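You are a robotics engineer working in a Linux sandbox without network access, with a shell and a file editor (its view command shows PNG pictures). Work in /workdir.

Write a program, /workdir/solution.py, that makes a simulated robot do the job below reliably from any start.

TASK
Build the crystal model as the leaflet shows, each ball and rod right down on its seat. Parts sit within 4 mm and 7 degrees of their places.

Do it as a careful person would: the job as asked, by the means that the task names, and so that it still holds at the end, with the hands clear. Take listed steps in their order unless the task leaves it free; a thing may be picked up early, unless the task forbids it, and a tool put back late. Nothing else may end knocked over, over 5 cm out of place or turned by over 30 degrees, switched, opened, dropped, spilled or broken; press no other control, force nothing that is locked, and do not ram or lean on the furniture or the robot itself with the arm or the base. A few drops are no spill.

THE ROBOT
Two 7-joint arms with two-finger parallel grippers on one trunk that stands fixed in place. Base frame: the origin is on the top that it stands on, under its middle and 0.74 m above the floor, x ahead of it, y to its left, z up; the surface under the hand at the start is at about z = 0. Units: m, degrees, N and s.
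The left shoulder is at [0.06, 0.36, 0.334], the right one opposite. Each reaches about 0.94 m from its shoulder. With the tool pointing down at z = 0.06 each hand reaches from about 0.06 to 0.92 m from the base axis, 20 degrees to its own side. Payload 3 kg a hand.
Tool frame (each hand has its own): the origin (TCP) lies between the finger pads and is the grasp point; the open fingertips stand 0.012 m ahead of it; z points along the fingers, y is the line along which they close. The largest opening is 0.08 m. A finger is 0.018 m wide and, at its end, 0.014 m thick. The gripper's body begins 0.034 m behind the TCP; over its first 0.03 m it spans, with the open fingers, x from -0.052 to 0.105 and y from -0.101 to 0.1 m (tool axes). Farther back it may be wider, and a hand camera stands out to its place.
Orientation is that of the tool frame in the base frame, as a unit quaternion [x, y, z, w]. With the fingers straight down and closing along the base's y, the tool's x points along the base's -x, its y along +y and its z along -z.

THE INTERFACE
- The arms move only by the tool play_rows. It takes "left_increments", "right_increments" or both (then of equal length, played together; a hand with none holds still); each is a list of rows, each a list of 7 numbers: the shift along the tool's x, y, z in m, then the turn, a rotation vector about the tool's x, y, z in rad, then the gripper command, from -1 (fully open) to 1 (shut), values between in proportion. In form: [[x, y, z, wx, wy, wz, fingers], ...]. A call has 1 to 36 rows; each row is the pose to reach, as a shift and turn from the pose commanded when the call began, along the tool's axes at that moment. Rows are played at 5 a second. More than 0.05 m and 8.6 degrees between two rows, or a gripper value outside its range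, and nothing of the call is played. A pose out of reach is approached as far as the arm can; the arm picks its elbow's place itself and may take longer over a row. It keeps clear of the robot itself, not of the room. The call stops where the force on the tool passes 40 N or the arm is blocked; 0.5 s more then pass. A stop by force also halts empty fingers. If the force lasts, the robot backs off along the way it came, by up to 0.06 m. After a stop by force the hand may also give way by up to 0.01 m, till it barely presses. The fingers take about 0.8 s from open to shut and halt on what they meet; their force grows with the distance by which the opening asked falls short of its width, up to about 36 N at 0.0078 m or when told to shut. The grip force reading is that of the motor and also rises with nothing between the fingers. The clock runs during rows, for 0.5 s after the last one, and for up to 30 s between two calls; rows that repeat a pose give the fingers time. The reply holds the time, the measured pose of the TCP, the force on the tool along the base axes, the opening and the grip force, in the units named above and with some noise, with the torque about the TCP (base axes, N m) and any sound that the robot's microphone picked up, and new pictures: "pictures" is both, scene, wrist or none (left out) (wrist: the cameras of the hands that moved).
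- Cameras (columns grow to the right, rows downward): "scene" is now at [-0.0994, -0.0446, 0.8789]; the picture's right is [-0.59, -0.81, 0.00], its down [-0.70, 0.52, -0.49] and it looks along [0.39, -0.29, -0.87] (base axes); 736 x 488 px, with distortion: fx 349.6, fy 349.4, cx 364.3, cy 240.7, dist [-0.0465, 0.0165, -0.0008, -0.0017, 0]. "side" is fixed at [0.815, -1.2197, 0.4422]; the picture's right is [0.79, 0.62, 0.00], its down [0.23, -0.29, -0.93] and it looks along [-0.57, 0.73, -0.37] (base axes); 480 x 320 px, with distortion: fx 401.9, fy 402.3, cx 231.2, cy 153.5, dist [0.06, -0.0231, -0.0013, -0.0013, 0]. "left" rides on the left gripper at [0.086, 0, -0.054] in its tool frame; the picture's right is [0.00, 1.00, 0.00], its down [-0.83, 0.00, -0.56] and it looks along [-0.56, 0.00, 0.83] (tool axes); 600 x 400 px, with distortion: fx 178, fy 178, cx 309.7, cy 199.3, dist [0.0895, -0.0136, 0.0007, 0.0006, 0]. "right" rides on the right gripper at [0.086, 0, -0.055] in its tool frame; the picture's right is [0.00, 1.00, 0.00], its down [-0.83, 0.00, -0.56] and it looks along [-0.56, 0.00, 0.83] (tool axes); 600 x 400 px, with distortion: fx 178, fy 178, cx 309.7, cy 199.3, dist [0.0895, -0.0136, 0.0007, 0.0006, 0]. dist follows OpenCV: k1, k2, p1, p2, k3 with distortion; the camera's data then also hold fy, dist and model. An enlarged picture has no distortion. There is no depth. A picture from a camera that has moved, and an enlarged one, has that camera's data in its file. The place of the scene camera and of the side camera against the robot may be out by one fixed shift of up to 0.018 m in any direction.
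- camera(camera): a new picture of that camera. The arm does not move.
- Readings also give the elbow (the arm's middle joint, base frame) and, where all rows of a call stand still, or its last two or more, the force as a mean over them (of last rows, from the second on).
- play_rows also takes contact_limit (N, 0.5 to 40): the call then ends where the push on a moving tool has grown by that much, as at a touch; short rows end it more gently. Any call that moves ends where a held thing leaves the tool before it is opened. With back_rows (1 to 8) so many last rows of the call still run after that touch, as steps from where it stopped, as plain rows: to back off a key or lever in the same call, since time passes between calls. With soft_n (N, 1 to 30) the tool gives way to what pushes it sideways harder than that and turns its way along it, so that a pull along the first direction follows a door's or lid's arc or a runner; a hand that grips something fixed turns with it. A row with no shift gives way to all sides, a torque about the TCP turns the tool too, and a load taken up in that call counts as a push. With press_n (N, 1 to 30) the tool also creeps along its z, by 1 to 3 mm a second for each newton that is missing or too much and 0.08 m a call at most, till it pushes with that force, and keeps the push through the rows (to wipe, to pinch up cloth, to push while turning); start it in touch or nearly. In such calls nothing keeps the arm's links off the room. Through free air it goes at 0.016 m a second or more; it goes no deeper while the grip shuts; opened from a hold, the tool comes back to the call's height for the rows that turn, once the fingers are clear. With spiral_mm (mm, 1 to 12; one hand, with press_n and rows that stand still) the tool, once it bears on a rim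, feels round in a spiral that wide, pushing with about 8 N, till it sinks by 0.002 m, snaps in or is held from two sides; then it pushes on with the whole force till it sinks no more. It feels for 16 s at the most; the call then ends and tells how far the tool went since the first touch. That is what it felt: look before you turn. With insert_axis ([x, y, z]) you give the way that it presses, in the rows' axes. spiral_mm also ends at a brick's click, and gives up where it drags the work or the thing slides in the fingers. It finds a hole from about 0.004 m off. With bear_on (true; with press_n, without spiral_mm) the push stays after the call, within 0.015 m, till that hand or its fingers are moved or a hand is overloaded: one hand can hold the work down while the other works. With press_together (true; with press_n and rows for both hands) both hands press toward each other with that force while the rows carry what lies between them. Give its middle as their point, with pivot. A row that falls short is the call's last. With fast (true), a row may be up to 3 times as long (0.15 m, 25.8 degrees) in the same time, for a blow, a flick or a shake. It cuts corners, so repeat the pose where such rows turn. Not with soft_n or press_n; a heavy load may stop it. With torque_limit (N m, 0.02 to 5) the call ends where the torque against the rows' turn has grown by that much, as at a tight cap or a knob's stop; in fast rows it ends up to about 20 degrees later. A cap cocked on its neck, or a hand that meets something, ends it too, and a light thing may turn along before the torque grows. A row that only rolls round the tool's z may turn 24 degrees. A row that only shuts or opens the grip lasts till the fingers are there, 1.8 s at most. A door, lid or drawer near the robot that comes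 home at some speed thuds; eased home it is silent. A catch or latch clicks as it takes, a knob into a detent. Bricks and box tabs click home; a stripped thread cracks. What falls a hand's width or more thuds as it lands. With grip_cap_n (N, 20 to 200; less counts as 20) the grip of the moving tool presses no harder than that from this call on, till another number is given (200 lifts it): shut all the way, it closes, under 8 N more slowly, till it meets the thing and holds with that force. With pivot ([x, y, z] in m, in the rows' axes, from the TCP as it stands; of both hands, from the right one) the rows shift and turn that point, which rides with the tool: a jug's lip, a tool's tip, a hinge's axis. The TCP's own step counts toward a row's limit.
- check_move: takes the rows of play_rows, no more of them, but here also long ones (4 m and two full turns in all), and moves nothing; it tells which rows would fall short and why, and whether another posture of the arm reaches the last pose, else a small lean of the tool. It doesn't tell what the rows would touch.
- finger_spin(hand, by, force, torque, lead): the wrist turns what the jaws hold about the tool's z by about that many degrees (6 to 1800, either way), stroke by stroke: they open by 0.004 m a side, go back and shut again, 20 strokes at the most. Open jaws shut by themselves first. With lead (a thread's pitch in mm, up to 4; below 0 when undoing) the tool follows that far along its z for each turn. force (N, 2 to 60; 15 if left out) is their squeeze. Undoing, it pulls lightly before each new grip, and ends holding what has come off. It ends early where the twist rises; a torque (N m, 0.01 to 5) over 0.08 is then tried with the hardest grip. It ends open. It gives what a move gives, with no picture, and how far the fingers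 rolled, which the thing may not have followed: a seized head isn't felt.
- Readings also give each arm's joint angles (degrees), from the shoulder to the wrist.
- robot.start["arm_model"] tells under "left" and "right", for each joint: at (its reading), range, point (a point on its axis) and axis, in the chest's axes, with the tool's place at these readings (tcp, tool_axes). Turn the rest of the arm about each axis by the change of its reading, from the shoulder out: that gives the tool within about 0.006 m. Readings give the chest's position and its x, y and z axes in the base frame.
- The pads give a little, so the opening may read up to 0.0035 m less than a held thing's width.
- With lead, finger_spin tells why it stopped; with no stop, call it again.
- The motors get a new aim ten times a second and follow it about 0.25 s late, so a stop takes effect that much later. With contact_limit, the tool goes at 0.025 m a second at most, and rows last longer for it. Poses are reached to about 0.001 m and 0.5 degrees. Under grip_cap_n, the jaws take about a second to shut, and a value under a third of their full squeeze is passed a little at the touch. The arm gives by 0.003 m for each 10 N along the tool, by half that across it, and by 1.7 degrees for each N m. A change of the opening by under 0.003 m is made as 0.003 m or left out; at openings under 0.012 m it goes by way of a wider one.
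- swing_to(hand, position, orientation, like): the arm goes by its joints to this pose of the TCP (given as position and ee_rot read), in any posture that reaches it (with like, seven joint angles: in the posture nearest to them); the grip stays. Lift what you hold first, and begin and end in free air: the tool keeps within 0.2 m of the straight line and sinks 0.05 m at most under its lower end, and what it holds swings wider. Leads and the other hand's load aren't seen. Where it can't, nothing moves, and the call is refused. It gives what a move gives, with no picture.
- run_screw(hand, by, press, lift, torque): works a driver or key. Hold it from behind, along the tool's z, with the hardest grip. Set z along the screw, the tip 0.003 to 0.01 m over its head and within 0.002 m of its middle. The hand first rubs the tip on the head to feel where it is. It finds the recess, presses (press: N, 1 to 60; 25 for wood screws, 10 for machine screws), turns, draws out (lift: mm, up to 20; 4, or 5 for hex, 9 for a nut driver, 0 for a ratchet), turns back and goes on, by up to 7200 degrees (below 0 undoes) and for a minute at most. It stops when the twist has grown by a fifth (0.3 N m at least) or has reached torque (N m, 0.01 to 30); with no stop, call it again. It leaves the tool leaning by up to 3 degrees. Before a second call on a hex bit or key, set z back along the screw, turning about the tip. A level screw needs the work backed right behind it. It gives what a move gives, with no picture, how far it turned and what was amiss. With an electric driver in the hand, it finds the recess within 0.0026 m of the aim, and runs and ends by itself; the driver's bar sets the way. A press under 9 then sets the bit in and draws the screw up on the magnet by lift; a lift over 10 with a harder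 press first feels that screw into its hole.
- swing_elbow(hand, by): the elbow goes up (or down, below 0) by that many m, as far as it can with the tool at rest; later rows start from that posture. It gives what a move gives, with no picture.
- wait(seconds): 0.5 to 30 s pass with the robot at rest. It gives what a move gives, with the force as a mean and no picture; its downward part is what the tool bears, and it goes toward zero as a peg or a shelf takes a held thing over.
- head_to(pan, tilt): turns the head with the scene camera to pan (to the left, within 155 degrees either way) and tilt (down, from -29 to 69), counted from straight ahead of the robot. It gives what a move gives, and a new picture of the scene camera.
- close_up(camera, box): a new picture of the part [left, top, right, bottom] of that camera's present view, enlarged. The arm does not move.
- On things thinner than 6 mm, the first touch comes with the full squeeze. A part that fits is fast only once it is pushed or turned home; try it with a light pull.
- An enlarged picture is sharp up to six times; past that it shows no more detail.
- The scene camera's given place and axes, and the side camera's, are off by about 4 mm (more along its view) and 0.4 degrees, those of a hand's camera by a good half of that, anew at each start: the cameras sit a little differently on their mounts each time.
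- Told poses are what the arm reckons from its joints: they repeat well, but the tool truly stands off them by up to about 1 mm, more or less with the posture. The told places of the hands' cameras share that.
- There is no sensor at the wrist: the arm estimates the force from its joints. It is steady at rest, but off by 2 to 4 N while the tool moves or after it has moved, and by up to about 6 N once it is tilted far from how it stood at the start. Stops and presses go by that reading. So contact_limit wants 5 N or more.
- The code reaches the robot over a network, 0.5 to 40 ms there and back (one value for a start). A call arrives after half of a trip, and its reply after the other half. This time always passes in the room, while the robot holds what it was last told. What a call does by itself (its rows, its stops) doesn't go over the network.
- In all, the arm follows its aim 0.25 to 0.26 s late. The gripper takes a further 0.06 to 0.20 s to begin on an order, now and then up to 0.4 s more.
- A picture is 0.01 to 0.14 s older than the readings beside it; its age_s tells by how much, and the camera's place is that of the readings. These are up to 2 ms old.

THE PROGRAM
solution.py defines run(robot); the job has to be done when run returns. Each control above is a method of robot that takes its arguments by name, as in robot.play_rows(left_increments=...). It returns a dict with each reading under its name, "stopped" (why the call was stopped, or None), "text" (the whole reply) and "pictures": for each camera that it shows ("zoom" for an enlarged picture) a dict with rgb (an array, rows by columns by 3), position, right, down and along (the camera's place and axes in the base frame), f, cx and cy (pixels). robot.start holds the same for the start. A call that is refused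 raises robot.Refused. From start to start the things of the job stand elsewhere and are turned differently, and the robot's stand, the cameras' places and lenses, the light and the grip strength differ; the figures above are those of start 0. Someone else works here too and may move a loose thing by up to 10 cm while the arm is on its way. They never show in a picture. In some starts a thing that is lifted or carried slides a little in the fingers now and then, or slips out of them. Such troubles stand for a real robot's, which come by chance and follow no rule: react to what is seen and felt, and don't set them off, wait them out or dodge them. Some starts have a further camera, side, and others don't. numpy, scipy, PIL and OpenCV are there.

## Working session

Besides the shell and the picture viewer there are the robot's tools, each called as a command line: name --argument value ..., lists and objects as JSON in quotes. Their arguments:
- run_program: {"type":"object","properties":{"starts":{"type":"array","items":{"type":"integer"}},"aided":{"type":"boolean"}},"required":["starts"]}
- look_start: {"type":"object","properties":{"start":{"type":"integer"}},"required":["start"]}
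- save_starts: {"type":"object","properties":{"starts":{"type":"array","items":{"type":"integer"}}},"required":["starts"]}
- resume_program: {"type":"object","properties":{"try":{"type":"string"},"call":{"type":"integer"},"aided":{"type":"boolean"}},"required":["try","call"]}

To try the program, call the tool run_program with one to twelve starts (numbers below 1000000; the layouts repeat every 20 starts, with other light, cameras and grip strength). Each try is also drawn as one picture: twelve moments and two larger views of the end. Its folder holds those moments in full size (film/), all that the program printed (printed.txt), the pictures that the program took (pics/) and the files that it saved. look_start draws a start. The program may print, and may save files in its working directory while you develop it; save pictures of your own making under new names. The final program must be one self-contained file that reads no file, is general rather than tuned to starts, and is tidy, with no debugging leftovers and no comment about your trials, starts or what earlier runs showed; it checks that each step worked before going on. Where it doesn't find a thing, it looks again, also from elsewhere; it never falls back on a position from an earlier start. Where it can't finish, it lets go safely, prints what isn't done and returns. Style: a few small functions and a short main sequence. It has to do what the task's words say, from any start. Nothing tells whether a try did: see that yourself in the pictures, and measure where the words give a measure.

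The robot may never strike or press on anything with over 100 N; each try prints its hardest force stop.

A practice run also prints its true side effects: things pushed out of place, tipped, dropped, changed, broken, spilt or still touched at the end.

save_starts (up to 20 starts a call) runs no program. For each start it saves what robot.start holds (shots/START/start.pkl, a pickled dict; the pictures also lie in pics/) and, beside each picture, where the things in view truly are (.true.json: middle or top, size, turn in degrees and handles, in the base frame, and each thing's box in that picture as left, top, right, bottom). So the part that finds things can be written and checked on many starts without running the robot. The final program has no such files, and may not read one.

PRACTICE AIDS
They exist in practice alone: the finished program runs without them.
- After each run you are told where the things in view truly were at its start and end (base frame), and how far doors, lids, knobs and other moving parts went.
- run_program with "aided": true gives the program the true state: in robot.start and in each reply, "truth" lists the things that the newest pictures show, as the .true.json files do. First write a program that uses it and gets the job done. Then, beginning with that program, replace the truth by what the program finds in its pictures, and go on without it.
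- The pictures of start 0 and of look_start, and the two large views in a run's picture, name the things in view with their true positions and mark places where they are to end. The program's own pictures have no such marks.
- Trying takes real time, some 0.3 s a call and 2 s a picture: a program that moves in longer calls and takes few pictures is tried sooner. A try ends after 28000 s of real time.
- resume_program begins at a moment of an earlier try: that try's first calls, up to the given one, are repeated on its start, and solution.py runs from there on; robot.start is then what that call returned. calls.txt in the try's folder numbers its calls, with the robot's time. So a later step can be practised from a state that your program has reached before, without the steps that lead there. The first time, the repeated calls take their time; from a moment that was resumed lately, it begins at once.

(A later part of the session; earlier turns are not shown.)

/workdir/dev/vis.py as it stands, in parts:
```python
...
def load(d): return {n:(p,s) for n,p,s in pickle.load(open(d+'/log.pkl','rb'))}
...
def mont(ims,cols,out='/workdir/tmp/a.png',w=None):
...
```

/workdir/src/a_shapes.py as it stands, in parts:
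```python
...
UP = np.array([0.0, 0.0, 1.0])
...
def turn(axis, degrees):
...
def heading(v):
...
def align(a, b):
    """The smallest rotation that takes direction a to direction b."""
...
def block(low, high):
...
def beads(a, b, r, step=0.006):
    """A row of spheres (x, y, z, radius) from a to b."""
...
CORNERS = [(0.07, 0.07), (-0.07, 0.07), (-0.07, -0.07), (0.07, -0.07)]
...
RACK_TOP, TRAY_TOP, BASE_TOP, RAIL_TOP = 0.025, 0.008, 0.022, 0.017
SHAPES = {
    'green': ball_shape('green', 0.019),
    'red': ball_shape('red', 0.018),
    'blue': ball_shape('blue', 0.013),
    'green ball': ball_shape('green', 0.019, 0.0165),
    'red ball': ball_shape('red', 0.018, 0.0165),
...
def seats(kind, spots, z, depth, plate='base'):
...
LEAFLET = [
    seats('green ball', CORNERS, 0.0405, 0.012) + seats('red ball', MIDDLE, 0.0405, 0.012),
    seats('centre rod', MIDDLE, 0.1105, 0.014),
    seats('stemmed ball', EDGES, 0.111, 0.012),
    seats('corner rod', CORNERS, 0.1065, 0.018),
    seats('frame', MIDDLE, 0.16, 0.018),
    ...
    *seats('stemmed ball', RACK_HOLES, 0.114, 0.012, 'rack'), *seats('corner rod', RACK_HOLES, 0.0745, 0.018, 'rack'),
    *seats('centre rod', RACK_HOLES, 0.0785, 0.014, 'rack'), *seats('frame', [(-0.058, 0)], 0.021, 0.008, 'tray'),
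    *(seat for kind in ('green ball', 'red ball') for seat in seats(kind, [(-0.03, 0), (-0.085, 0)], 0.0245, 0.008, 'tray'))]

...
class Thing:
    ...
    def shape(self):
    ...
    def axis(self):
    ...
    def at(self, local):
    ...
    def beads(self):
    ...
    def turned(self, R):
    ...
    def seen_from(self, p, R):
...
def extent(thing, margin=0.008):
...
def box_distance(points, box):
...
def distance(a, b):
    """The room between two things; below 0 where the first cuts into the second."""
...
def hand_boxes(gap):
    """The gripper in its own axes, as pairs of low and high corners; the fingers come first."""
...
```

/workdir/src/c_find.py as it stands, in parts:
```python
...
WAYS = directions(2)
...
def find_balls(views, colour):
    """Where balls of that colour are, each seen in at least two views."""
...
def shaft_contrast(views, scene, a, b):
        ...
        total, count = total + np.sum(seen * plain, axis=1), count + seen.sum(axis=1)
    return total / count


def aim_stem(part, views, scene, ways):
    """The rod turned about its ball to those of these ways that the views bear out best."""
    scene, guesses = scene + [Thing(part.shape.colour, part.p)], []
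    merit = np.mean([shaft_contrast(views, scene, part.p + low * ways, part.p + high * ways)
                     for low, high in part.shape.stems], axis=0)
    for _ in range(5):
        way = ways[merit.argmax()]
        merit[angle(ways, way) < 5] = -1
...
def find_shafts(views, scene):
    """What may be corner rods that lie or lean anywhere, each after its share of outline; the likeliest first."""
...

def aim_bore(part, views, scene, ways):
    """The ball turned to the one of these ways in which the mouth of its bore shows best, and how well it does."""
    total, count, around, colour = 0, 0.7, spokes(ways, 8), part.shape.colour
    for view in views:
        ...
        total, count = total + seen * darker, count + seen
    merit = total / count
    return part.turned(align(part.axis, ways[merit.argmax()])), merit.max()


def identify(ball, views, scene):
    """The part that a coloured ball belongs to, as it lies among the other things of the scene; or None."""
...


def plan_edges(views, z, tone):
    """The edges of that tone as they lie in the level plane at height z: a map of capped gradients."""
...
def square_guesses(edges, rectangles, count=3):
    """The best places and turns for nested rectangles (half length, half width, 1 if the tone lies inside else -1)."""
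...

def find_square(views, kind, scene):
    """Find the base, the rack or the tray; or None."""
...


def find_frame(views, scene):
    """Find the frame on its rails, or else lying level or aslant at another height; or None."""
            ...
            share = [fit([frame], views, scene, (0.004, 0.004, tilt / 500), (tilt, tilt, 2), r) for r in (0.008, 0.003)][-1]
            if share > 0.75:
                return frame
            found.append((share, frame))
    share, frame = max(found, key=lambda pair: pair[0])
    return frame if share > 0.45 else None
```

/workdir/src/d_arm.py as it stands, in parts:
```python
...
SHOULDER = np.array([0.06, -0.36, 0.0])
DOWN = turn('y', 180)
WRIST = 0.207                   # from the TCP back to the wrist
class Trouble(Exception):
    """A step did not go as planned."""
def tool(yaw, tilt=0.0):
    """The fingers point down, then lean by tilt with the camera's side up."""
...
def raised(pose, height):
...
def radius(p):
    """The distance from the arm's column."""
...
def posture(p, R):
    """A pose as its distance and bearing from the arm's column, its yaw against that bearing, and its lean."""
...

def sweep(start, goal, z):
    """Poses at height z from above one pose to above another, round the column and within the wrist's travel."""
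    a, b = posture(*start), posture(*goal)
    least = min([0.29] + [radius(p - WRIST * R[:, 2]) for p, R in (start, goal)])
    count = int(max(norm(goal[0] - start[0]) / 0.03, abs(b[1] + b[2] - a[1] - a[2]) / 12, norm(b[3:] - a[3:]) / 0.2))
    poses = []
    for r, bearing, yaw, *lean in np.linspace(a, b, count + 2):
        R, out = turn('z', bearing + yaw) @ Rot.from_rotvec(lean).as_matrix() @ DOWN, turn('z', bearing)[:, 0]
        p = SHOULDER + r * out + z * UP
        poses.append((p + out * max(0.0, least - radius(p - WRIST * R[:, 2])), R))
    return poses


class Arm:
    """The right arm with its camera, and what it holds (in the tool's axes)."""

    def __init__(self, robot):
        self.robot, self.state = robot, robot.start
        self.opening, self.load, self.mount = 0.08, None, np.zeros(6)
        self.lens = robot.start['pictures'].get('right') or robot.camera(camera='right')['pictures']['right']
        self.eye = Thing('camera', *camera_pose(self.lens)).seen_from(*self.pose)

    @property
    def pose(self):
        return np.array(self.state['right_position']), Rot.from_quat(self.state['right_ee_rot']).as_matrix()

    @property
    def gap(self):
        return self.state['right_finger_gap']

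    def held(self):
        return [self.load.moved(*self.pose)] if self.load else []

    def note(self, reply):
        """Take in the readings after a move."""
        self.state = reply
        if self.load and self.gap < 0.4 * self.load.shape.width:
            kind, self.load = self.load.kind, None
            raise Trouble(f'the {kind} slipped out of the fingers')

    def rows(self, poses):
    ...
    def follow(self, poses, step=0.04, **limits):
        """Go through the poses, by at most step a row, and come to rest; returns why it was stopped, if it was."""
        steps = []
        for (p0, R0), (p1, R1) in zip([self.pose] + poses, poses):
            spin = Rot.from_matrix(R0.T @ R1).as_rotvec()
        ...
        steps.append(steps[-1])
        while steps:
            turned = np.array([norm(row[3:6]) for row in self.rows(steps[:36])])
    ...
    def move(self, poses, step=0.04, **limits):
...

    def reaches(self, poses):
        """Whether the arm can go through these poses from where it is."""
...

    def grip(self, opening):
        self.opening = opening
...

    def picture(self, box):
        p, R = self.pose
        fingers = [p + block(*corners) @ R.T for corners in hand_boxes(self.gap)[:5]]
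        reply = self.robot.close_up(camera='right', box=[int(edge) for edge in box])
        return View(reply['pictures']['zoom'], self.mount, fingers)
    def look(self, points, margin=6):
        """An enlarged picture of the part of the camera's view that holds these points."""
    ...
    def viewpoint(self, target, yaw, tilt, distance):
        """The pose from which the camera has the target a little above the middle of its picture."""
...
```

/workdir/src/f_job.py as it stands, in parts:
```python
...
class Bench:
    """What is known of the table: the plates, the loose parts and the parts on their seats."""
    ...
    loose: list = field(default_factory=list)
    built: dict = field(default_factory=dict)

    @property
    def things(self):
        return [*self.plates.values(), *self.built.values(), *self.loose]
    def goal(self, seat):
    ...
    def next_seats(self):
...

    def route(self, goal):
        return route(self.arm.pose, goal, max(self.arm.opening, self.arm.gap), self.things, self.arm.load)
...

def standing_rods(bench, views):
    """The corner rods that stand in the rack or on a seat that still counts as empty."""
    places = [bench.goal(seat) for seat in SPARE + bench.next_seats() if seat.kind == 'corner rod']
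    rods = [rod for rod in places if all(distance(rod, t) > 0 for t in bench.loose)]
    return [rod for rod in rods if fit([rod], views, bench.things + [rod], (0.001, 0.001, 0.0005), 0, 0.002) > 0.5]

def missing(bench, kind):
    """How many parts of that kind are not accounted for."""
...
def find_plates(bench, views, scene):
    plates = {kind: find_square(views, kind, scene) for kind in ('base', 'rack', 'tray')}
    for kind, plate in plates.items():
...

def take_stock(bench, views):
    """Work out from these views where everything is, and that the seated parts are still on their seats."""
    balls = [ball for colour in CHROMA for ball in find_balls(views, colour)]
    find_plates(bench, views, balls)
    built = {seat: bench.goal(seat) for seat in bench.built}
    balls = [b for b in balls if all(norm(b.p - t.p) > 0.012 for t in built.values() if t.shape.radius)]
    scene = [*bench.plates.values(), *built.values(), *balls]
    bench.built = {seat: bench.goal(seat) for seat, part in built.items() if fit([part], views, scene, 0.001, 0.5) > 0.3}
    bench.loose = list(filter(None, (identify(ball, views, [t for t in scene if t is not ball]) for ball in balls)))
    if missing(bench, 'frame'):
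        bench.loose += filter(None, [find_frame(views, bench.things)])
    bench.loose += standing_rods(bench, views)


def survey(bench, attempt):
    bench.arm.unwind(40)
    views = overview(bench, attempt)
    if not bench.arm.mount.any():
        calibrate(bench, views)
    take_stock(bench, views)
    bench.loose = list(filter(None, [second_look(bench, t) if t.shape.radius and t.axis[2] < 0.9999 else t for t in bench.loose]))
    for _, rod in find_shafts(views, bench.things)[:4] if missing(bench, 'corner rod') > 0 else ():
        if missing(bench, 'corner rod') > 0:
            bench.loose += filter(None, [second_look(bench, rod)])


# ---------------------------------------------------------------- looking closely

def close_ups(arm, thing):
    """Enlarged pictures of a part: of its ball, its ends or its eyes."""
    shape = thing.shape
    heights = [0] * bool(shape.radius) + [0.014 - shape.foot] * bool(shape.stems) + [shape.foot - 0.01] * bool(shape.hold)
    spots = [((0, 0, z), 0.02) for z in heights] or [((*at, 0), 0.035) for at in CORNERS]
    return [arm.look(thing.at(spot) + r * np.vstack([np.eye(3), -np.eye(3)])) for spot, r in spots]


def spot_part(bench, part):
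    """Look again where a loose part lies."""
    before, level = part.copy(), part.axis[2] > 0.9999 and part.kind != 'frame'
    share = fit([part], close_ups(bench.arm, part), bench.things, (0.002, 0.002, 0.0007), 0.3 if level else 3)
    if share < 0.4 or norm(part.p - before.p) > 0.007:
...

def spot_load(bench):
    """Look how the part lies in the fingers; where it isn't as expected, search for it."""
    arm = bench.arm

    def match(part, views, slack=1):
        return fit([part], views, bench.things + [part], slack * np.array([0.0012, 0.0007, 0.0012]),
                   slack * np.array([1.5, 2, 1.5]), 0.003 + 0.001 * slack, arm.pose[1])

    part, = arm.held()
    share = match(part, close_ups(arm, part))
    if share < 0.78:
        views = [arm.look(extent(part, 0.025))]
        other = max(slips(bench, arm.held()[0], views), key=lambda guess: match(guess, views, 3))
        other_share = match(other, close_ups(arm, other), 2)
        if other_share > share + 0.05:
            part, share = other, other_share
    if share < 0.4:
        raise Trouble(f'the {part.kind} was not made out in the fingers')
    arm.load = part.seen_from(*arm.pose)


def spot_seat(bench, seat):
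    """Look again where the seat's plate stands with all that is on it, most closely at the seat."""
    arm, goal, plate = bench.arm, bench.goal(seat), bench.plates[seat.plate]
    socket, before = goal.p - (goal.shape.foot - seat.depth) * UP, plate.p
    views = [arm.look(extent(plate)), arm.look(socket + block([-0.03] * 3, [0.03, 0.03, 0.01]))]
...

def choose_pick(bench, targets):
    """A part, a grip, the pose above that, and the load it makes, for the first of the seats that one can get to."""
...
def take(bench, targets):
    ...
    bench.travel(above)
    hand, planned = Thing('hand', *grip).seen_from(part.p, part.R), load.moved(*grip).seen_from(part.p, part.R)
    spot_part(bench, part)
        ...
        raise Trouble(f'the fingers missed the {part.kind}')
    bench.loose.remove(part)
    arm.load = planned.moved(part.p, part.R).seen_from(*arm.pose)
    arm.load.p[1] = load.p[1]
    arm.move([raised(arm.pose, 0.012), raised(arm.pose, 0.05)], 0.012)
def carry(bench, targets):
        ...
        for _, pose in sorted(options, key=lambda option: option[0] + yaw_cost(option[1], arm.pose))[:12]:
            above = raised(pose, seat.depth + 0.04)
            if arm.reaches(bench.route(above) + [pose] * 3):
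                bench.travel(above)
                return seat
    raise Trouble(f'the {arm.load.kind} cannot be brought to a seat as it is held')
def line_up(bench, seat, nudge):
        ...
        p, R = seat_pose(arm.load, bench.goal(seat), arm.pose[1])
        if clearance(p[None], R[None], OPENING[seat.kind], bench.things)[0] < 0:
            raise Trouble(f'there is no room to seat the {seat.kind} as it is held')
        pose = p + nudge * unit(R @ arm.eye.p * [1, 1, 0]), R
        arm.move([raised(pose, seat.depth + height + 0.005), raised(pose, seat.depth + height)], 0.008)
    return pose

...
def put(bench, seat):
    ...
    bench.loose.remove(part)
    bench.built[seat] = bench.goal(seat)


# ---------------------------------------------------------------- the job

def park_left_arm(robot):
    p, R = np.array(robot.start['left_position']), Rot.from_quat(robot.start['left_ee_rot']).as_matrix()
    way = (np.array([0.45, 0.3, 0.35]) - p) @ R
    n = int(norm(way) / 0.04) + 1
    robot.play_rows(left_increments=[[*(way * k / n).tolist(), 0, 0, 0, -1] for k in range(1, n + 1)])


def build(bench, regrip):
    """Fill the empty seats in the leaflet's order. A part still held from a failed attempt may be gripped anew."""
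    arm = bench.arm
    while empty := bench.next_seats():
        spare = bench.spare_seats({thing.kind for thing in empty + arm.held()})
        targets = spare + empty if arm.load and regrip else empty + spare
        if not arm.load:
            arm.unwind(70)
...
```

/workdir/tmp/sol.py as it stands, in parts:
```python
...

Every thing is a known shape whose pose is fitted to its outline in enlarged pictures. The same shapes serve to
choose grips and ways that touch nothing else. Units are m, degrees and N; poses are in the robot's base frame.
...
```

```bash
cd /workdir; cat > tmp/k1.py <<'E'
import pickle,re,sys,glob,numpy as np
from scipy.spatial.transform import Rotation as Rot
np.set_printoptions(precision=3,suppress=True,linewidth=170)
m=pickle.load(open('/workdir/shots/0/start.pkl','rb'))['arm_model']['right']
AT=np.radians(m['at']); PT=np.array(m['point'])+[0,0,.334]; AX=np.array(m['axis']); TCP=np.array(m['tcp'])+[0,0,.334]; TR=Rot.from_matrix(np.array(m['tool_axes']).T).as_matrix(); RG=np.radians(m['range'])
def fk(q):
    R=np.eye(3); t=np.zeros(3); P=[];A=[]
    for i in range(7):
        p=R@PT[i]+t; a=R@AX[i]; P.append(p); A.append(a); Q=Rot.from_rotvec(a*(q[i]-AT[i])).as_matrix(); R=Q@R; t=Q@(t-p)+p
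    return R@TCP+t,R@TR,np.array(P),np.array(A)
def jac(q):
    p,R,P,A=fk(q); return p,R,np.vstack([np.cross(A,p-P).T,A.T]),P
def swivel(q):
    P=fk(q)[2]; s,e,w=P[0],P[3],P[5]; n=(w-s)/np.linalg.norm(w-s); u=np.array([0,0,1.])-n*n[2]; u/=np.linalg.norm(u); v=np.cross(u,n)
    return np.degrees(np.arctan2((e-s)@v,(e-s)@u))
def track(q,p1,R1,n=20,W=np.ones(7)):
    p0,R0,_,_=fk(q); q=q.copy(); sp=Rot.from_matrix(R1@R0.T).as_rotvec()
    for k in range(1,n+1):
        pt=p0+(p1-p0)*k/n; Rt=Rot.from_rotvec(sp*k/n).as_matrix()@R0
        for _ in range(2):
            p,R,J,_=jac(q); e=np.r_[pt-p,Rot.from_matrix(Rt@R.T).as_rotvec()]; q+=W*(J.T@np.linalg.solve(J*W@J.T+1e-6*np.eye(6),e))
    return q
def entries(run):
    for l in open(f'/workdir/runs/{run}/log.txt'):
        g=re.search(r'^\[ *(\d+).*?(play|swing_to) (\d+).* q \[(.*?)\] elb',l)
        if g: yield int(g[1]),g[2],int(g[3]),np.radians([float(x) for x in g[4].split()])
if __name__=='__main__':
    E=list(entries(sys.argv[1])); a,b=int(sys.argv[2]),int(sys.argv[3])
    for (n0,_,_,q0),(n,k,rows,q) in zip(E,E[1:]):
        if a<=n<=b and np.abs(q-q0).max()>.04:
            p,R,P,_=fk(q); qq=track(q0,p,R)
            print(n,k,rows,'p',p,'q',np.degrees(q).round().astype(int),f'sw {swivel(q):.0f} | minnorm',np.degrees(qq).round().astype(int),f'sw {swivel(qq):.0f}')
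E
python3 tmp/k1.py 017_start11 33 77; python3 tmp/k1.py 017_start3 170 215
```

```text
34 play 3 p [ 0.414 -0.829  0.056] q [-71  41  20 102 -16  58   7] sw -13 | minnorm [-70  41  19 102 -15  58   6] sw -12
35 play 7 p [ 0.406 -0.835  0.029] q [-70  44  18 101 -17  56   7] sw -13 | minnorm [-71  44  19 101 -18  56   7] sw -13
37 play 6 p [ 0.412 -0.826  0.078] q [-70  38  19 103 -14  60   6] sw -12 | minnorm [-71  38  20 103 -15  60   6] sw -12
40 play 20 p [ 0.246 -0.493  0.099] q [-77 -19  52 174  25  39 -22] sw 15 | minnorm [-63 -15  34 175  14  37 -14] sw 8
44 play 5 p [ 0.244 -0.493  0.069] q [-87  -8  58 174  13  29 -13] sw 7 | minnorm [-87  -8  59 174  13  29 -13] sw 7
48 play 3 p [ 0.25  -0.496  0.063] q [-91  -4  59 173   7  27  -9] sw 4 | minnorm [-91  -4  59 173   7  27  -9] sw 4
49 play 10 p [ 0.255 -0.497  0.049] q [-94   4  55 172 -15  23   5] sw -3 | minnorm [-94   4  55 172 -15  23   5] sw -3
52 play 6 p [ 0.251 -0.495  0.108] q [-78 -22  54 173  27  42 -23] sw 18 | minnorm [-77 -22  53 173  26  42 -22] sw 17
55 play 20 p [ 0.41  -0.878  0.075] q [-98  47  45 107 -45  46 -69] sw -31 | minnorm [-98  47  45 107 -45  46 -69] sw -31
57 play 3 p [ 0.406 -0.882  0.051] q [-96  49  42 106 -47  44 -68] sw -31 | minnorm [-96  49  42 106 -47  44 -68] sw -31
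58 play 6 p [ 0.412 -0.876  0.023] q [-94  52  40 105 -49  42 -66] sw -31 | minnorm [-94  52  40 105 -49  42 -66] sw -31
60 play 7 p [ 0.409 -0.879  0.075] q [-98  47  45 107 -46  46 -68] sw -31 | minnorm [-97  47  44 107 -45  46 -68] sw -31
63 play 17 p [ 0.311 -0.564  0.092] q [-145   13   92  168  -43   15  -60] sw -13 | minnorm [-145   13   92  168  -42   15  -61] sw -13
67 play 5 p [ 0.315 -0.564  0.068] q [-100    9   48  167  -44    6  -59] sw -7 | minnorm [-106   11   52  166  -51    8  -54] sw -9
71 play 3 p [ 0.313 -0.559  0.057] q [-94  12  40 166 -50   5 -56] sw -8 | minnorm [-94  12  40 166 -50   5 -56] sw -8
72 play 10 p [ 0.314 -0.563  0.044] q [-82  15  26 163 -62   3 -45] sw -7 | minnorm [-83  15  26 163 -63   3 -45] sw -7
75 play 6 p [ 0.314 -0.563  0.104] q [-157   14  105  169  -39   16  -64] sw -14 | minnorm [-156   14  104  169  -40   16  -63] sw -14
77 play 8 p [ 0.324 -0.562  0.288] q [-154   73  122  157  -55   82  -43] sw -70 | minnorm [-176   51  137  160  -34   62  -60] sw -38
171 play 5 p [ 0.275 -0.487  0.182] q [ -4 -32 -29 169 -20  59   6] sw -16 | minnorm [ -4 -32 -29 169 -20  59   6] sw -16
178 play 11 p [ 0.273 -0.487  0.154] q [ -3 -26 -31 170 -20  53   6] sw -13 | minnorm [ -3 -26 -31 170 -20  53   6] sw -13
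183 play 6 p [ 0.274 -0.486  0.216] q [ -5 -38 -27 167 -18  67   6] sw -18 | minnorm [ -4 -38 -28 167 -18  67   6] sw -18
188 play 32 p [ 0.406 -0.135  0.17 ] q [  72    8  -46  136   25   66 -125] sw 6 | minnorm [  61    7  -35  136   23   65 -124] sw 4
191 play 3 p [ 0.4   -0.134  0.141] q [  71   12  -44  137   29   63 -128] sw 8 | minnorm [  72   12  -45  137   29   63 -128] sw 8
192 play 6 p [ 0.398 -0.133  0.117] q [  70   16  -42  137   32   61 -131] sw 11 | minnorm [  70   16  -42  137   32   61 -131] sw 11
194 play 6 p [ 0.403 -0.136  0.169] q [  70    7  -44  137   25   65 -124] sw 5 | minnorm [  71    7  -45  137   25   65 -124] sw 5
198 play 35 p [ 0.208 -0.49   0.167] q [ -2 -54 -68 172 -32  71 -88] sw -49 | minnorm [ -9 -44 -57 173 -21  66 -98] sw -37
203 play 5 p [ 0.202 -0.49   0.138] q [  0 -48 -73 173 -35  65 -89] sw -45 | minnorm [  0 -49 -73 173 -36  65 -89] sw -46
208 play 3 p [ 0.203 -0.488  0.13 ] q [  2 -47 -76 173 -36  63 -90] sw -45 | minnorm [  2 -47 -76 173 -36  63 -90] sw -45
209 play 10 p [ 0.2   -0.489  0.114] q [  5 -43 -80 173 -37  59 -91] sw -42 | minnorm [  5 -43 -80 173 -38  59 -91] sw -43
213 play 6 p [ 0.203 -0.486  0.177] q [ -4 -55 -65 172 -30  74 -89] sw -49 | minnorm [ -4 -55 -65 172 -30  74 -89] sw -50
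```

```bash
cd /workdir; cat > tmp/k2.py <<'E'
import sys; sys.path.insert(0,'dev')
from vis import *
ims=[]
for k in range(20):
    s=pickle.load(open(f'shots/{k}/start.pkl','rb')); p=s['pictures']['scene']; im=p['rgb'][...,::-1].copy(); P,R=camera_pose(p)
    for x,c in ((-0.2,(0,0,255)),(-0.3,(255,0,0))):
        pts=np.c_[np.full(12,x),np.linspace(-1.1,-0.1,12),np.zeros(12)]
        uv=cv2.projectPoints((pts-P)@R,np.zeros(3),np.zeros(3),np.array([[p['f'],0,p['cx']],[0,p['f'],p['cy']],[0,0,1.]]),np.array(p['dist'],float))[0]
        cv2.polylines(im,[uv.round().astype('i4')],False,c,2)
    im=im[60:,300:]; cv2.putText(im,str(k),(8,40),0,1.4,(0,255,255),3); ims.append(im)
mont(ims,7,w=220)
E
python3 tmp/k2.py
```

```text
(no output)
```

View /workdir/tmp/a.png

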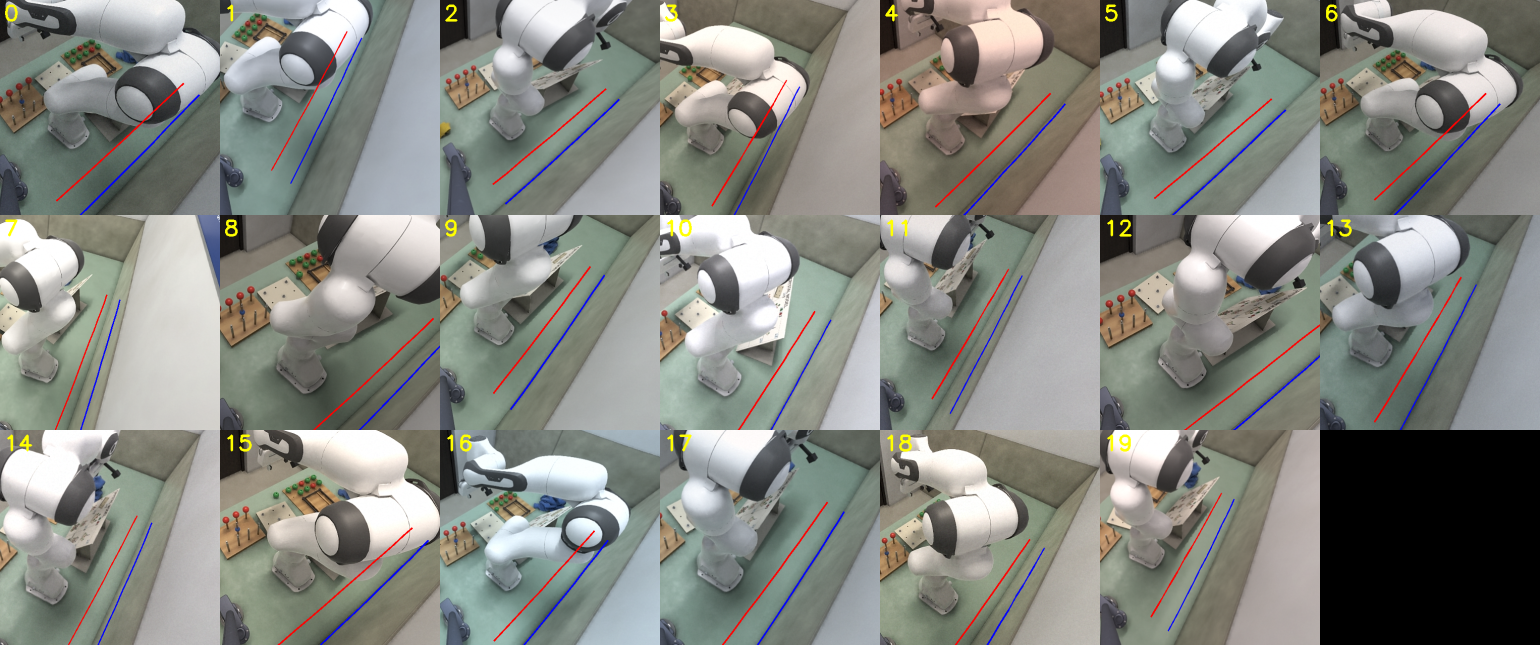

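```bash
cd /workdir; cp -r src tmp/src_v2; python3 - <<'E'
def sub(p,a,b):
    s=open(p).read(); assert s.count(a)==1,(p,a,s.count(a)); open(p,'w').write(s.replace(a,b))
def cut(p,a,z,b):
    s=open(p).read(); i=s.index(a); j=s.index(z,i) if z else len(s); open(p,'w').write(s[:i]+b+s[j:])
p='src/d_arm.py'
cut(p,'def sweep(','class Arm:','''def sweep(start, goal, z):
    """Poses at height z from above one pose to above another, well round the column and within the wrist's travel."""
    a, b = posture(*start), posture(*goal)
    first, last = (radius(p - WRIST * R[:, 2]) for p, R in (start, goal))
    count = int(max(norm(goal[0] - start[0]) / 0.03, abs(b[1] + b[2] - a[1] - a[2]) / 12, norm(b[3:] - a[3:]) / 0.2))
    poses = []
    for k, (r, bearing, yaw, *lean) in enumerate(np.linspace(a, b, count + 2)):
        R, out = turn('z', bearing + yaw) @ Rot.from_rotvec(lean).as_matrix() @ DOWN, turn('z', bearing)[:, 0]
        p, least = SHOULDER + r * out + z * UP, min(0.34, first + 0.02 * k, last + 0.02 * (count + 1 - k))
        poses.append((p + out * max(0.0, least - radius(p - WRIST * R[:, 2])), R))
    return poses


def in_steps(poses, step):
    """The way from the first pose through the others, by at most that step and 7 degrees at a time."""
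    steps = []
    for (p0, R0), (p1, R1) in zip(poses, poses[1:]):
        spin = Rot.from_matrix(R0.T @ R1).as_rotvec()
        shares = np.linspace(0, 1, int(max(norm(p1 - p0) / step, np.degrees(norm(spin)) / 7)) + 2)[1:, None]
        steps += zip(p0 + shares * (p1 - p0), R0 @ Rot.from_rotvec(shares * spin).as_matrix())
    return steps


HUB = np.array([0.46, -0.53, 0.38]), tool(0, 19)        # in free air; here the arm changes its posture


class Linkage:
    """Foresees the postures of the arm, which follows its tool with the least motion of its joints."""

    def __init__(self, start):
        model, chest = start['arm_model']['right'], np.array(start['chest axes'])
        self.zero, self.limits = np.radians(model['at']), np.radians(model['range']).T
        self.points = start['chest position'] + np.vstack([model['point'], model['tcp']]) @ chest
        self.axes, self.R = model['axis'] @ chest, (model['tool_axes'] @ chest).T
        self.postures = np.radians([(-23 - roll, -5, roll, 118, 0, 86, -23) for roll in range(-60, 61, 15)])
        for _ in range(6):
            self.postures = self.step(self.postures, *HUB)[0]

    def step(self, q, p, R):
        """Move each row of joint angles toward a pose; also returns where the elbow was and what is left of the way."""
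        turns = [Rot.from_rotvec(np.outer(a, axis)).as_matrix() for a, axis in zip((q - self.zero).T, self.axes)]
        frames = np.array(list(itertools.accumulate(turns, np.matmul)))
        links, axes = (np.einsum('jnab,jb->jna', frames, v) for v in (np.diff(self.points, axis=0), self.axes))
        levers = np.cumsum(links[::-1], axis=0)[::-1]
        J = np.dstack([np.cross(axes, levers), axes]).transpose(1, 2, 0)
        way = np.c_[p - self.points[0] - levers[0], Rot.from_matrix(R @ (frames[-1] @ self.R).swapaxes(1, 2)).as_rotvec()]
        free = np.ones(q.shape, bool)
        for _ in range(2):
            JT = J.swapaxes(1, 2) * free[..., None]
            wish = q + (JT @ np.linalg.solve(J @ JT + 2e-5 * np.eye(6), way[..., None]))[..., 0]
            moved = np.clip(wish, *self.limits)
            free &= moved == wish
        left = way - np.einsum('nij,nj->ni', J, moved - q)
        return moved, self.points[0] + links[:3].sum(axis=0), norm(left * [1, 1, 1, 0.15, 0.15, 0.15])

    def hardship(self, q, poses):
        """For each posture to start from, how hard the way through the poses is; infinite where a joint runs out or
        the elbow comes near the wall behind, the trunk or the things on the table."""
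        worst, travel = np.zeros(len(q)), 0
        for pose in in_steps(poses, 0.015):
            before, (q, elbow, left) = q, self.step(q, *pose)
            astray = box_distance(elbow, ((-0.06, -1, 0.44), (1, -0.2, 1)))
            worst, travel = np.maximum(worst, np.hypot(astray / 0.04, left / 0.002)), travel + norm(q - before)
        return np.where(worst < 1.6, worst ** 2 + 0.1 * travel, np.inf)


''')
sub(p,"        self.robot, self.state = robot, robot.start\n","        self.robot, self.state, self.linkage = robot, robot.start, Linkage(robot.start)\n")
cut(p,"        steps = []\n        for (p0, R0), (p1, R1) in zip([self.pose] + poses","        while steps:","        steps = in_steps([self.pose, *poses, poses[-1]], step)\n")
cut(p,"    def reaches(","    def grip(",'''    def hardship(self, poses):
        return self.linkage.hardship(np.radians([self.state['right_joint angles']]), [self.pose] + poses)[0]

    def reaches(self, poses):
        """Whether the arm can go through these poses from where it is."""
        keys = [poses[i] for i in np.unique(np.linspace(0, len(poses) - 1, 36).round().astype(int))]
        try:
            return 'every row is in reach' in self.robot.check_move(right_increments=self.rows(keys))['text']
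        except self.robot.Refused:
            return False

    def swing(self, joints):
        """Take up another posture at the hub."""
        with suppress(self.robot.Refused):
            self.note(self.robot.swing_to(hand='right', position=HUB[0].tolist(), like=np.degrees(joints).tolist(),
                                          orientation=Rot.from_matrix(HUB[1]).as_quat().tolist()))

    def raise_elbow(self):
        with suppress(self.robot.Refused):
            self.note(self.robot.swing_elbow(hand='right', by=0.2))

''')
sub(p,"    def picture(self, box):\n        p, R = self.pose\n        fingers = [p + block(*corners) @ R.T for corners in hand_boxes(self.gap)[:5]]\n",
"    def picture(self, box, in_the_way=()):\n        p, R = self.pose\n        fingers = [p + block(*corners) @ R.T for corners in hand_boxes(self.gap)[:5]]\n        fingers += [thing.at(cloud) for thing in in_the_way for cloud, _ in thing.shape.solids]\n")

p='src/c_find.py'
cut(p,'def aim_bore(','    total, count, around','''def bore_contrast(part, views, scene, ways):
    """How plainly the mouth of a ball's bore shows, for each of these ways that the bore may run."""
''')
cut(p,"    merit = total / count\n    return part.turned","def identify",'''    return total / count


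def aim_bore(part, views, scene, ways):
    """The ball turned to the one of these ways in which its bore shows best, and how well it does."""
    merit = bore_contrast(part, views, scene, ways)
    return part.turned(align(part.axis, ways[merit.argmax()])), merit.max()


''')
cut(p,'def find_square(','def find_frame','''def find_square(views, kind, scene, known=None):
    """Find the base, the rack or the tray, first where it is known to have stood; or None."""
    def match(plate):
        return fit([plate], views, scene, (0.004, 0.004, 0.0007), (0, 0, 2), 0.005)

    if known and match(known) > 0.5:
        return known
    rim, tone, _ = SHAPES[kind].marks[0]
    guesses = [Thing(kind, np.r_[xy, 0], turn('z', (yaw + 90) % 180 - 90))
               for xy, yaw in square_guesses(plan_edges(views, rim[2, 2], tone), [(*rim[2, :2], 1)])]
    shares = {guess: match(guess) for guess in guesses + [known] * bool(known)}
    return max((guess for guess in shares if shares[guess] > 0.35), key=shares.get, default=None)


''')
sub(p,"            if share > 0.75:\n","            if share > (0.75 if found else 0.6):\n")
sub(p,"return frame if share > 0.45 else None","return frame if share > 0.5 else None")

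p='src/a_shapes.py'
sub(p,""", *seats('frame', [(-0.058, 0)], 0.021, 0.008, 'tray'),
    *(seat for kind in ('green ball', 'red ball') for seat in seats(kind, [(-0.03, 0), (-0.085, 0)], 0.0245, 0.008, 'tray'))]""",""",
    *seats('frame', [(-0.058, 0)], 0.021, 0.008, 'tray')]""")

p='src/f_job.py'
sub(p,"    built: dict = field(default_factory=dict)\n","    built: dict = field(default_factory=dict)\n    filled: set = field(default_factory=set)        # every seat that has had its part\n    failures: int = 0                               # with the part that is in the fingers\n")
cut(p,"    def route(self, goal):","def standing_rods",'''    def route(self, start, goal, load, without=None):
        gap = max(self.arm.opening, self.arm.gap)
        return route(start, goal, gap, [t for t in self.things if t is not without], load)


def go(bench, goal, work=(), part=None, load=None):
    """Travel to the goal, in a posture in which the arm can go through the poses of its work there and leave again,
    maybe with a part as its new load. Returns whether there was such a way."""
    arm = bench.arm
    onward = [*work, goal] + bench.route(goal, HUB, load or arm.load, part)
    direct = arm.hardship(bench.route(arm.pose, goal, arm.load) + onward)
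    fresh = arm.linkage.hardship(arm.linkage.postures, [HUB] + bench.route(HUB, goal, arm.load) + onward)
    step = 0.03 if arm.load else 0.045
    if direct > fresh.min() + 0.8:
        arm.move(bench.route(arm.pose, HUB, arm.load), step)
        arm.swing(arm.linkage.postures[fresh.argmin()])
    way = bench.route(arm.pose, goal, arm.load)
    if arm.hardship(way + onward) == np.inf or not arm.reaches(way + [*work] * 3):
        return False
    arm.move(way, step)
    return True


def visit(bench, poses):
    """Bring the hand to each of these poses that is free and in reach, from the nearer end of the row."""
    arm = bench.arm
    for p, R in min(poses, poses[::-1], key=lambda row: norm(row[0][0] - arm.pose[0])):
        if clearance(p[None], R[None], arm.gap, bench.things, arm.load)[0] > 0.02 and go(bench, (p, R)):
            yield


def look_round(bench, thing, margin):
    """Enlarged pictures of a thing from three sides."""
    arm, bearing = bench.arm, heading(thing.p - SHOULDER)
    poses = [arm.viewpoint(thing.p, bearing + yaw, tilt, 0.4) for yaw, tilt in ((-65, 30), (0, 40), (75, 30))]
    return [arm.look(extent(thing, margin)) for _ in visit(bench, poses)]


def overview(bench, spread, jitter):
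    """Pictures of the whole work area from above, from a zigzag of places that widens with the spread."""
    arm, middle = bench.arm, bench.plates['base'].p[0] if bench.plates else 0.32
    row = np.linspace(-0.95, -0.13, 5) if spread % 2 else np.linspace(-1.02, 0, 6)
    poses = [arm.viewpoint(np.array([middle - 0.055, y + jitter, 0]), 0, 19 - 4.5 * spread * (-1) ** i, 0.46)
             for i, y in enumerate(row)]
    return [arm.picture((170, top, 430, top + 173), arm.held()) for _ in visit(bench, poses) for top in (0, 85)]


def second_look(bench, part):
    """A part that isn't upright, as enlarged pictures show it; or None."""
    views, others = look_round(bench, part, 0.025), [t for t in bench.things if t is not part]
    if len(views) < 2:
        return part
    if part.shape.radius:
        return identify(Thing(part.shape.colour, part.p), views, others)
    return next((rod for share, rod in find_shafts(views, others) if share > 0.65), None)


def calibrate(bench, views):
    """Find how the camera sits on the hand, from views of the base from several sides."""
    base = find_square(views, 'base', [])
    if not base:
        raise Trouble('the base was not found')
    views = look_round(bench, base, 0.012) + views
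    for reach in (0.006, 0.002):
        fit([base], views, [base], (0.005, 0.005, 0.001), (0, 0, 2), reach, mount=bench.arm.mount)


''')
cut(p,"    rods = [rod for rod in places","def missing",'''    shares = {rod: fit([rod], views, bench.things + [rod], (0.001, 0.001, 0.0005), 0, 0.002)
              for rod in places if all(distance(rod, t) > 0 for t in bench.loose)}
    return sorted((rod for rod in shares if shares[rod] > 0.5), key=shares.get, reverse=True)[:missing(bench, 'corner rod')]


''')
sub(p,"plates = {kind: find_square(views, kind, scene) for kind in","plates = {kind: find_square(views, kind, scene, bench.plates.get(kind)) for kind in")
cut(p,'def take_stock','# -----','''def take_stock(bench, views):
    """Work out from these views where everything is, and which of the seated parts are still on their seats."""
    def unseated(parts):
        return [b for b in balls if all(norm(b.p - t.p) > 0.012 for t in parts if t.shape.radius)]

    def present(part):
        found = any(norm(b.p - part.p) < 0.003 for b in balls)
        return found or fit([part], views, scene, 0.001, 0.5) > 0.3

    balls = [ball for colour in CHROMA for ball in find_balls(views, colour)]
    find_plates(bench, views, [*bench.built.values(), *unseated(bench.built.values())])
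    seated = {seat: bench.goal(seat) for seat in bench.filled}
    scene = [*bench.plates.values(), *seated.values(), *unseated(seated.values())]
    bench.built = {seat: bench.goal(seat) for seat, part in seated.items() if present(part)}
    bench.loose = unseated(bench.built.values())
    bench.loose = list(filter(None, [identify(b, views, [t for t in bench.things if t is not b]) for b in bench.loose]))
    if missing(bench, 'frame'):
        bench.loose += filter(None, [find_frame(views, bench.things)])
    bench.loose += standing_rods(bench, views)


def survey(bench, attempt):
    """Look over the table, from more and more places till all parts are accounted for."""
    views = []
    for spread in (1, 2, 3):
        views += overview(bench, spread, 0.02 * ((attempt + 1) % 3 - 1))
        if len(views) < 6:
            raise Trouble('the arm could not look over the table')
        if not bench.arm.mount.any():
            calibrate(bench, views)
        take_stock(bench, views)
        if not any(missing(bench, kind) for kind in OPENING):
            break
    askew = [t for t in bench.loose if t.shape.radius and t.axis[2] < 0.9999]
    bench.loose = list(filter(None, [second_look(bench, t) if t in askew else t for t in bench.loose]))
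    for _, rod in find_shafts(views, bench.things)[:4] if missing(bench, 'corner rod') > 0 else ():
        if missing(bench, 'corner rod') > 0:
            bench.loose += filter(None, [second_look(bench, rod)])


''')
sub(p,"spots = [((0, 0, z), 0.02) for z in heights] or [((*at, 0), 0.035) for at in CORNERS]\n    return [arm.look(thing.at(spot) + r * np.vstack([np.eye(3), -np.eye(3)])) for spot, r in spots]",
"spots = [((0, 0, z), 0.021) for z in heights] or [((*at, 0), 0.035) for at in CORNERS]\n    return [arm.look(thing.at(spot) + r * WAYS) for spot, r in spots]")
cut(p,"def spot_load","def spot_seat",'''def spot_load(bench):
    """Look how the part lies in the fingers; where it isn't as expected, search for it."""
    arm = bench.arm

    def match(part, views, slack=1):
        share = fit([part], views, bench.things + [part], slack * np.array([0.0012, 0.0007, 0.0012]),
                    slack * np.array([1.5, 2, 1.5]), 0.003 + 0.001 * slack, arm.pose[1])
        if part.shape.stems or not part.shape.radius:
            return share
        return share - 0.3 + np.clip(bore_contrast(part, views, bench.things, part.axis[None])[0], 0, 0.3)

    part, = arm.held()
    merit = match(part, close_ups(arm, part))
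    if merit < 0.75:
        views = [arm.look(extent(part, 0.025))]
        other = max(slips(bench, arm.held()[0], views), key=lambda guess: match(guess, views, 3))
        other_merit = match(other, close_ups(arm, other), 2)
        if other_merit > merit + 0.1:
            part, merit = other, other_merit
    if merit < 0.35:
        raise Trouble(f'the {part.kind} was not made out in the fingers')
    arm.load = part.seen_from(*arm.pose)


''')
cut(p,"def choose_pick","    hand, planned =",'''def reach_for(bench, targets):
    """Bring the open hand above a part that can go to the first of these seats; returns it, its grip and the load."""
    arm = bench.arm
    for seat in targets:
        parts = {t: urgency(bench, t) for t in bench.loose if t.kind == seat.kind}
        arm.opening = OPENING[seat.kind]
        for _, part, grip, load, placing in transfers(parts, bench.goal(seat), bench.things)[:90:3]:
            above = raised(grip, max(extent(part, 0.035)[:, 2].max() - grip[0][2], 0.05))
            onward = [HUB] + bench.route(HUB, placing, load, part)
            if arm.linkage.hardship(arm.linkage.postures, onward).min() < np.inf and go(bench, above, [grip], part, load):
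                return part, grip, load
    raise Trouble(f'no {targets[0].kind} was found that can be brought to its seat')


def take(bench, targets):
    """Pick up a part for one of these seats."""
    arm = bench.arm
    part, grip, load = reach_for(bench, targets)
''')
sub(p,"    bench.loose.remove(part)\n    arm.load = planned","    bench.loose.remove(part)\n    bench.failures = 0\n    arm.load = planned")
sub(p,'''            above = raised(pose, seat.depth + 0.04)
            if arm.reaches(bench.route(above) + [pose] * 3):
                bench.travel(above)
                return seat''','''            if go(bench, raised(pose, seat.depth + 0.04), [pose]):
                return seat''')
sub(p,"bench.things)[0] < 0:\n            raise Trouble(f'there is no room","bench.things)[0] < 0 or arm.hardship([(p, R)]) == np.inf:\n            raise Trouble(f'there is no room")
sub(p,"raised(pose, seat.depth + height)], 0.008)\n    return pose","raised(pose, seat.depth + height)], 0.005, contact_limit=14)\n    return pose")
sub(p,"    bench.built[seat] = bench.goal(seat)\n",'''    bench.built[seat] = bench.goal(seat)
    bench.filled.add(seat)


def set_down(bench):
    """Lay the load down at a free spot, best between the tray's rails, where nothing rolls away."""
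    arm, tray = bench.arm, bench.plates['tray']
    others = [t for t in bench.things if t is not tray]
    spots = [tray.at((x, y, TRAY_TOP)) for y in (0, 0.09, -0.09) for x in (-0.03, -0.08, 0.02, 0.07)]
    for spot, yaw in itertools.product(spots, (0, 90, -60, 150)):
        R = tool(heading(spot - SHOULDER) + yaw)
        spheres = arm.load.moved(np.zeros(3), R).beads()
        p = spot - [*spheres[:, :2].mean(axis=0), min(-0.012, np.min(spheres[:, 2] - spheres[:, 3]))]
        if clearance(p[None], R[None], 0.05, others, arm.load)[0] > 0.004 and go(bench, (p + 0.04 * UP, R), [(p, R)]):
            arm.follow([(p - 0.005 * UP, R)], 0.004, contact_limit=8)
            kind, arm.load = arm.load.kind, None
            raise Trouble(f'the {kind} had to be laid down on the way')
    raise Trouble(f'no free spot was found for the {arm.load.kind}')
''')
cut(p,"def build(","",'''def build(bench):
    """Fill the empty seats in the leaflet's order. A part that keeps failing as it is held is put by and taken anew."""
    arm = bench.arm
    while empty := bench.next_seats():
        spare = bench.spare_seats({thing.kind for thing in empty + arm.held()})
        if not arm.load:
            take(bench, empty + spare)
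        if bench.failures > 1 + bool(spare):
            set_down(bench)
        put(bench, carry(bench, spare if bench.failures > 1 else empty + spare))


def back_off(arm):
    """Get clear of the work after a trouble."""
    with suppress(Trouble):
        if not arm.load:
            arm.grip(max(arm.gap + 0.008, 0.024))
        if arm.hardship([raised(arm.pose, 0.06)]) == np.inf:
            arm.raise_elbow()
        arm.follow([raised(arm.pose, 0.06)], 0.015)


def run(robot):
    park_left_arm(robot)
    bench = Bench(Arm(robot))
    for attempt in range(20):
        try:
            survey(bench, attempt)
            if not bench.next_seats():
                print('The model is built.')
                return
            build(bench)
        except Trouble as trouble:
            print(f'Looking again: {trouble}.')
            bench.failures += 1
            back_off(bench.arm)
    if bench.arm.load:
        with suppress(Trouble):
            set_down(bench)
        back_off(bench.arm)
    print('Not on its seat:', ', '.join(seat.kind for step in LEAFLET for seat in step if seat not in bench.built))
''')
E
cat tmp/t20.py; python3 -c "
import pickle; s=pickle.load(open('/workdir/shots/0/start.pkl','rb')); print([k for k in s])"
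```

```text
# offline planning of the whole job on cached scenes
import os
import sys; sys.path.insert(0,'tmp')
from t11 import *
def desc(p,R): return f'r{radius(p):.2f} y{wrist_yaw(p,R):.0f} w{radius(p-WRIST*R[:,2]):.3f}'
for k in map(int,sys.argv[1:]):
    b=bench_of(k); t0=time.time(); line=[]
    while empty:=b.next_seats():
        for n,seat in enumerate(empty):
            parts={t:urgency(b,t) for t in b.loose if t.kind==seat.kind}; P=transfers(parts,b.goal(seat),b.things)
            if P: break
        else: line.append(f'NONE {seat.kind}'); b.built[seat]=b.goal(seat); continue
        c,part,g,ld,pl=P[0]; c-=parts[part]; b.loose.remove(part)
        cl=[clearance(p[None],R[None],OPENING[seat.kind],b.things)[0]*1e3 for p,R in (g,pl)]
        if c>5 or n or os.environ.get('V'): line.append(f'{len(b.built)} {seat.kind}{"*"*n} c={c:.1f} tilt{np.degrees(np.arctan2(ld.axis[0],-ld.axis[2])):.0f} roll{np.degrees(np.arcsin(ld.axis[1])):.0f} [{desc(*g)}] [{desc(*pl)}] room {cl[0]:.0f},{cl[1]:.0f}')
        b.built[seat]=b.goal(seat)
    print(k,f'{time.time()-t0:.0f}s','\n     '.join(line),flush=True)
['stopped', 'text', 'clock', 'left_position', 'left_ee_rot', 'left_force', 'left_moment', 'left_finger_gap', 'left_finger_force', 'left_joint angles', 'left_elbow', 'right_position', 'right_ee_rot', 'right_force', 'right_moment', 'right_finger_gap', 'right_finger_force', 'right_joint angles', 'right_elbow', 'chest position', 'chest axes', 'head pan, tilt', 'pictures', 'arm_model']
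```

```bash
cd /workdir; cat tmp/t11.py | head -20; cat > tmp/t21.py <<'E'
# the whole job on a kinematic stand-in, with perfect sight
import os,sys; sys.path.insert(0,'tmp')
from t11 import *
import sol
class Fake:
    class Refused(Exception): pass
    def __init__(s,k):
        s.start=pickle.load(open(f'shots/{k}/start.pkl','rb')); s.L=Linkage(s.start); s.q=np.radians([s.start['right_joint angles']]); s.st=dict(s.start); s.t=0; s.minx=1; s.sw=0; s.miss=0
        s.p=np.array(s.st['right_position']); s.R=Rot.from_quat(s.st['right_ee_rot']).as_matrix(); s.w=None
    def rep(s,stopped=None):
        s.st=dict(s.st,right_position=s.p,right_ee_rot=Rot.from_matrix(s.R).as_quat(),text='',stopped=stopped); s.st['right_joint angles']=np.degrees(s.q[0]); return s.st
    def play_rows(s,right_increments=None,contact_limit=None,**k):
        poses=[(s.p+s.R@r[:3],s.R@Rot.from_rotvec(r[3:6]).as_matrix()) for r in right_increments]
        for P in in_steps([(s.p,s.R)]+poses,0.008):
            s.q,e,left=s.L.step(s.q,*P); s.minx=min(s.minx,e[0,0]); s.miss=max(s.miss,left[0])
        s.p,s.R=poses[-1]; s.t+=.5+.2*len(poses); f=right_increments[-1][6]; s.st['right_finger_gap']=max((1-f)*.04,s.w or 0); return s.rep()
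    def check_move(s,**k): return {'text':'every row is in reach'}
    def swing_to(s,like,**k): s.q=np.radians([like]); s.p,s.R=HUB; s.sw+=1; s.t+=3; return s.rep()
def spot_part(b,part): b.arm.robot.w=part.shape.width-.0015
sol.spot_part=spot_part; sol.spot_load=sol.spot_seat=lambda *a:None; sol.close_ups=lambda *a:[]; sol.fit=lambda *a,**k:1
def press(b,seat,pose): b.arm.move([pose],.004); b.arm.robot.w=None; return 0
sol.press_home=press
for k in map(int,sys.argv[1:]):
    b=bench_of(k); r=Fake(k); b.arm=Arm(r); b.filled=set(); b.failures=0; t0=time.time(); line=[]
    for spread in (1,2,3):
        b.arm.picture=lambda *a:0; line.append(str(len(overview(b,spread,0))//2))
    b.arm.look=lambda *a:0; line.append(str(len(look_round(b,b.plates['base'],.01)))); r.t=0
    for a in range(4):
        try: build(b); break
        except Trouble as e: line.append(f'[{len(b.built)}] {e}'); b.failures+=1; back_off(b.arm)
    print(k,f'cpu {time.time()-t0:.0f} t {r.t:.0f} swings {r.sw} minx {r.minx:.3f} miss {r.miss*1e3:.1f} built {len(b.built)}',' '.join(line),flush=True)
E
python3 tmp/t21.py 0 11
```

```text
import sys; sys.path.insert(0,'dev')
from vis import *
SC={**pickle.load(open('tmp/sc0.pkl','rb')),**pickle.load(open('tmp/sc1.pkl','rb'))}
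def bench_of(k):
    T=[Thing(*x) for x in SC[k]]; b=Bench(None)
    b.plates={t.kind:t for t in T if t.shape.box is not None}; b.loose=[t for t in T if t.shape.box is None]; return b
if __name__=='__main__':
  for k in map(int,sys.argv[1:]):
    b=bench_of(k)
    for step in LEAFLET[:4]:
        for n,seat in enumerate(sorted(step,key=lambda s:radius(b.goal(s).p))):
            g=b.goal(seat); part=min([t for t in b.loose if t.kind==seat.kind],key=lambda t:norm(t.p-g.p)); b.loose.remove(part)
            if n<2 and radius(g.p)<0.25:
                line=f'{k} {seat.kind} r={radius(g.p):.3f}'
                for rolls in ((0,),(-20,-10,0,10,20)):
                    C=[(yaw,tilt,roll) for yaw in range(-180,180,5) for tilt in range(-64,72,4) for roll in rolls]
                    dep=0.003 if seat.kind!='green ball' else 0.008
                    P=[(g.at([0,0,g.shape.hold])-dep*R[:,2],R) for R in (tool(y,t)@turn('x',r) for y,t,r in C)]
                    w=np.array([radius(p-WRIST*R[:,2]) for p,R in P]); yr=np.array([posture(*p)[2] for p in P])
                    for wl in (0.262,0.25):
0 cpu 24 t 566 swings 20 minx -0.120 miss 0.9 built 13 5 6 5 3 [13] the corner rod had to be set down on the way [13] the corner rod had to be set down on the way [13] the corner rod had to be set down on the way [13] the corner rod had to be set down on the way
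11 cpu 36 t 534 swings 14 minx -0.074 miss 1.1 built 20 5 6 5 3
```

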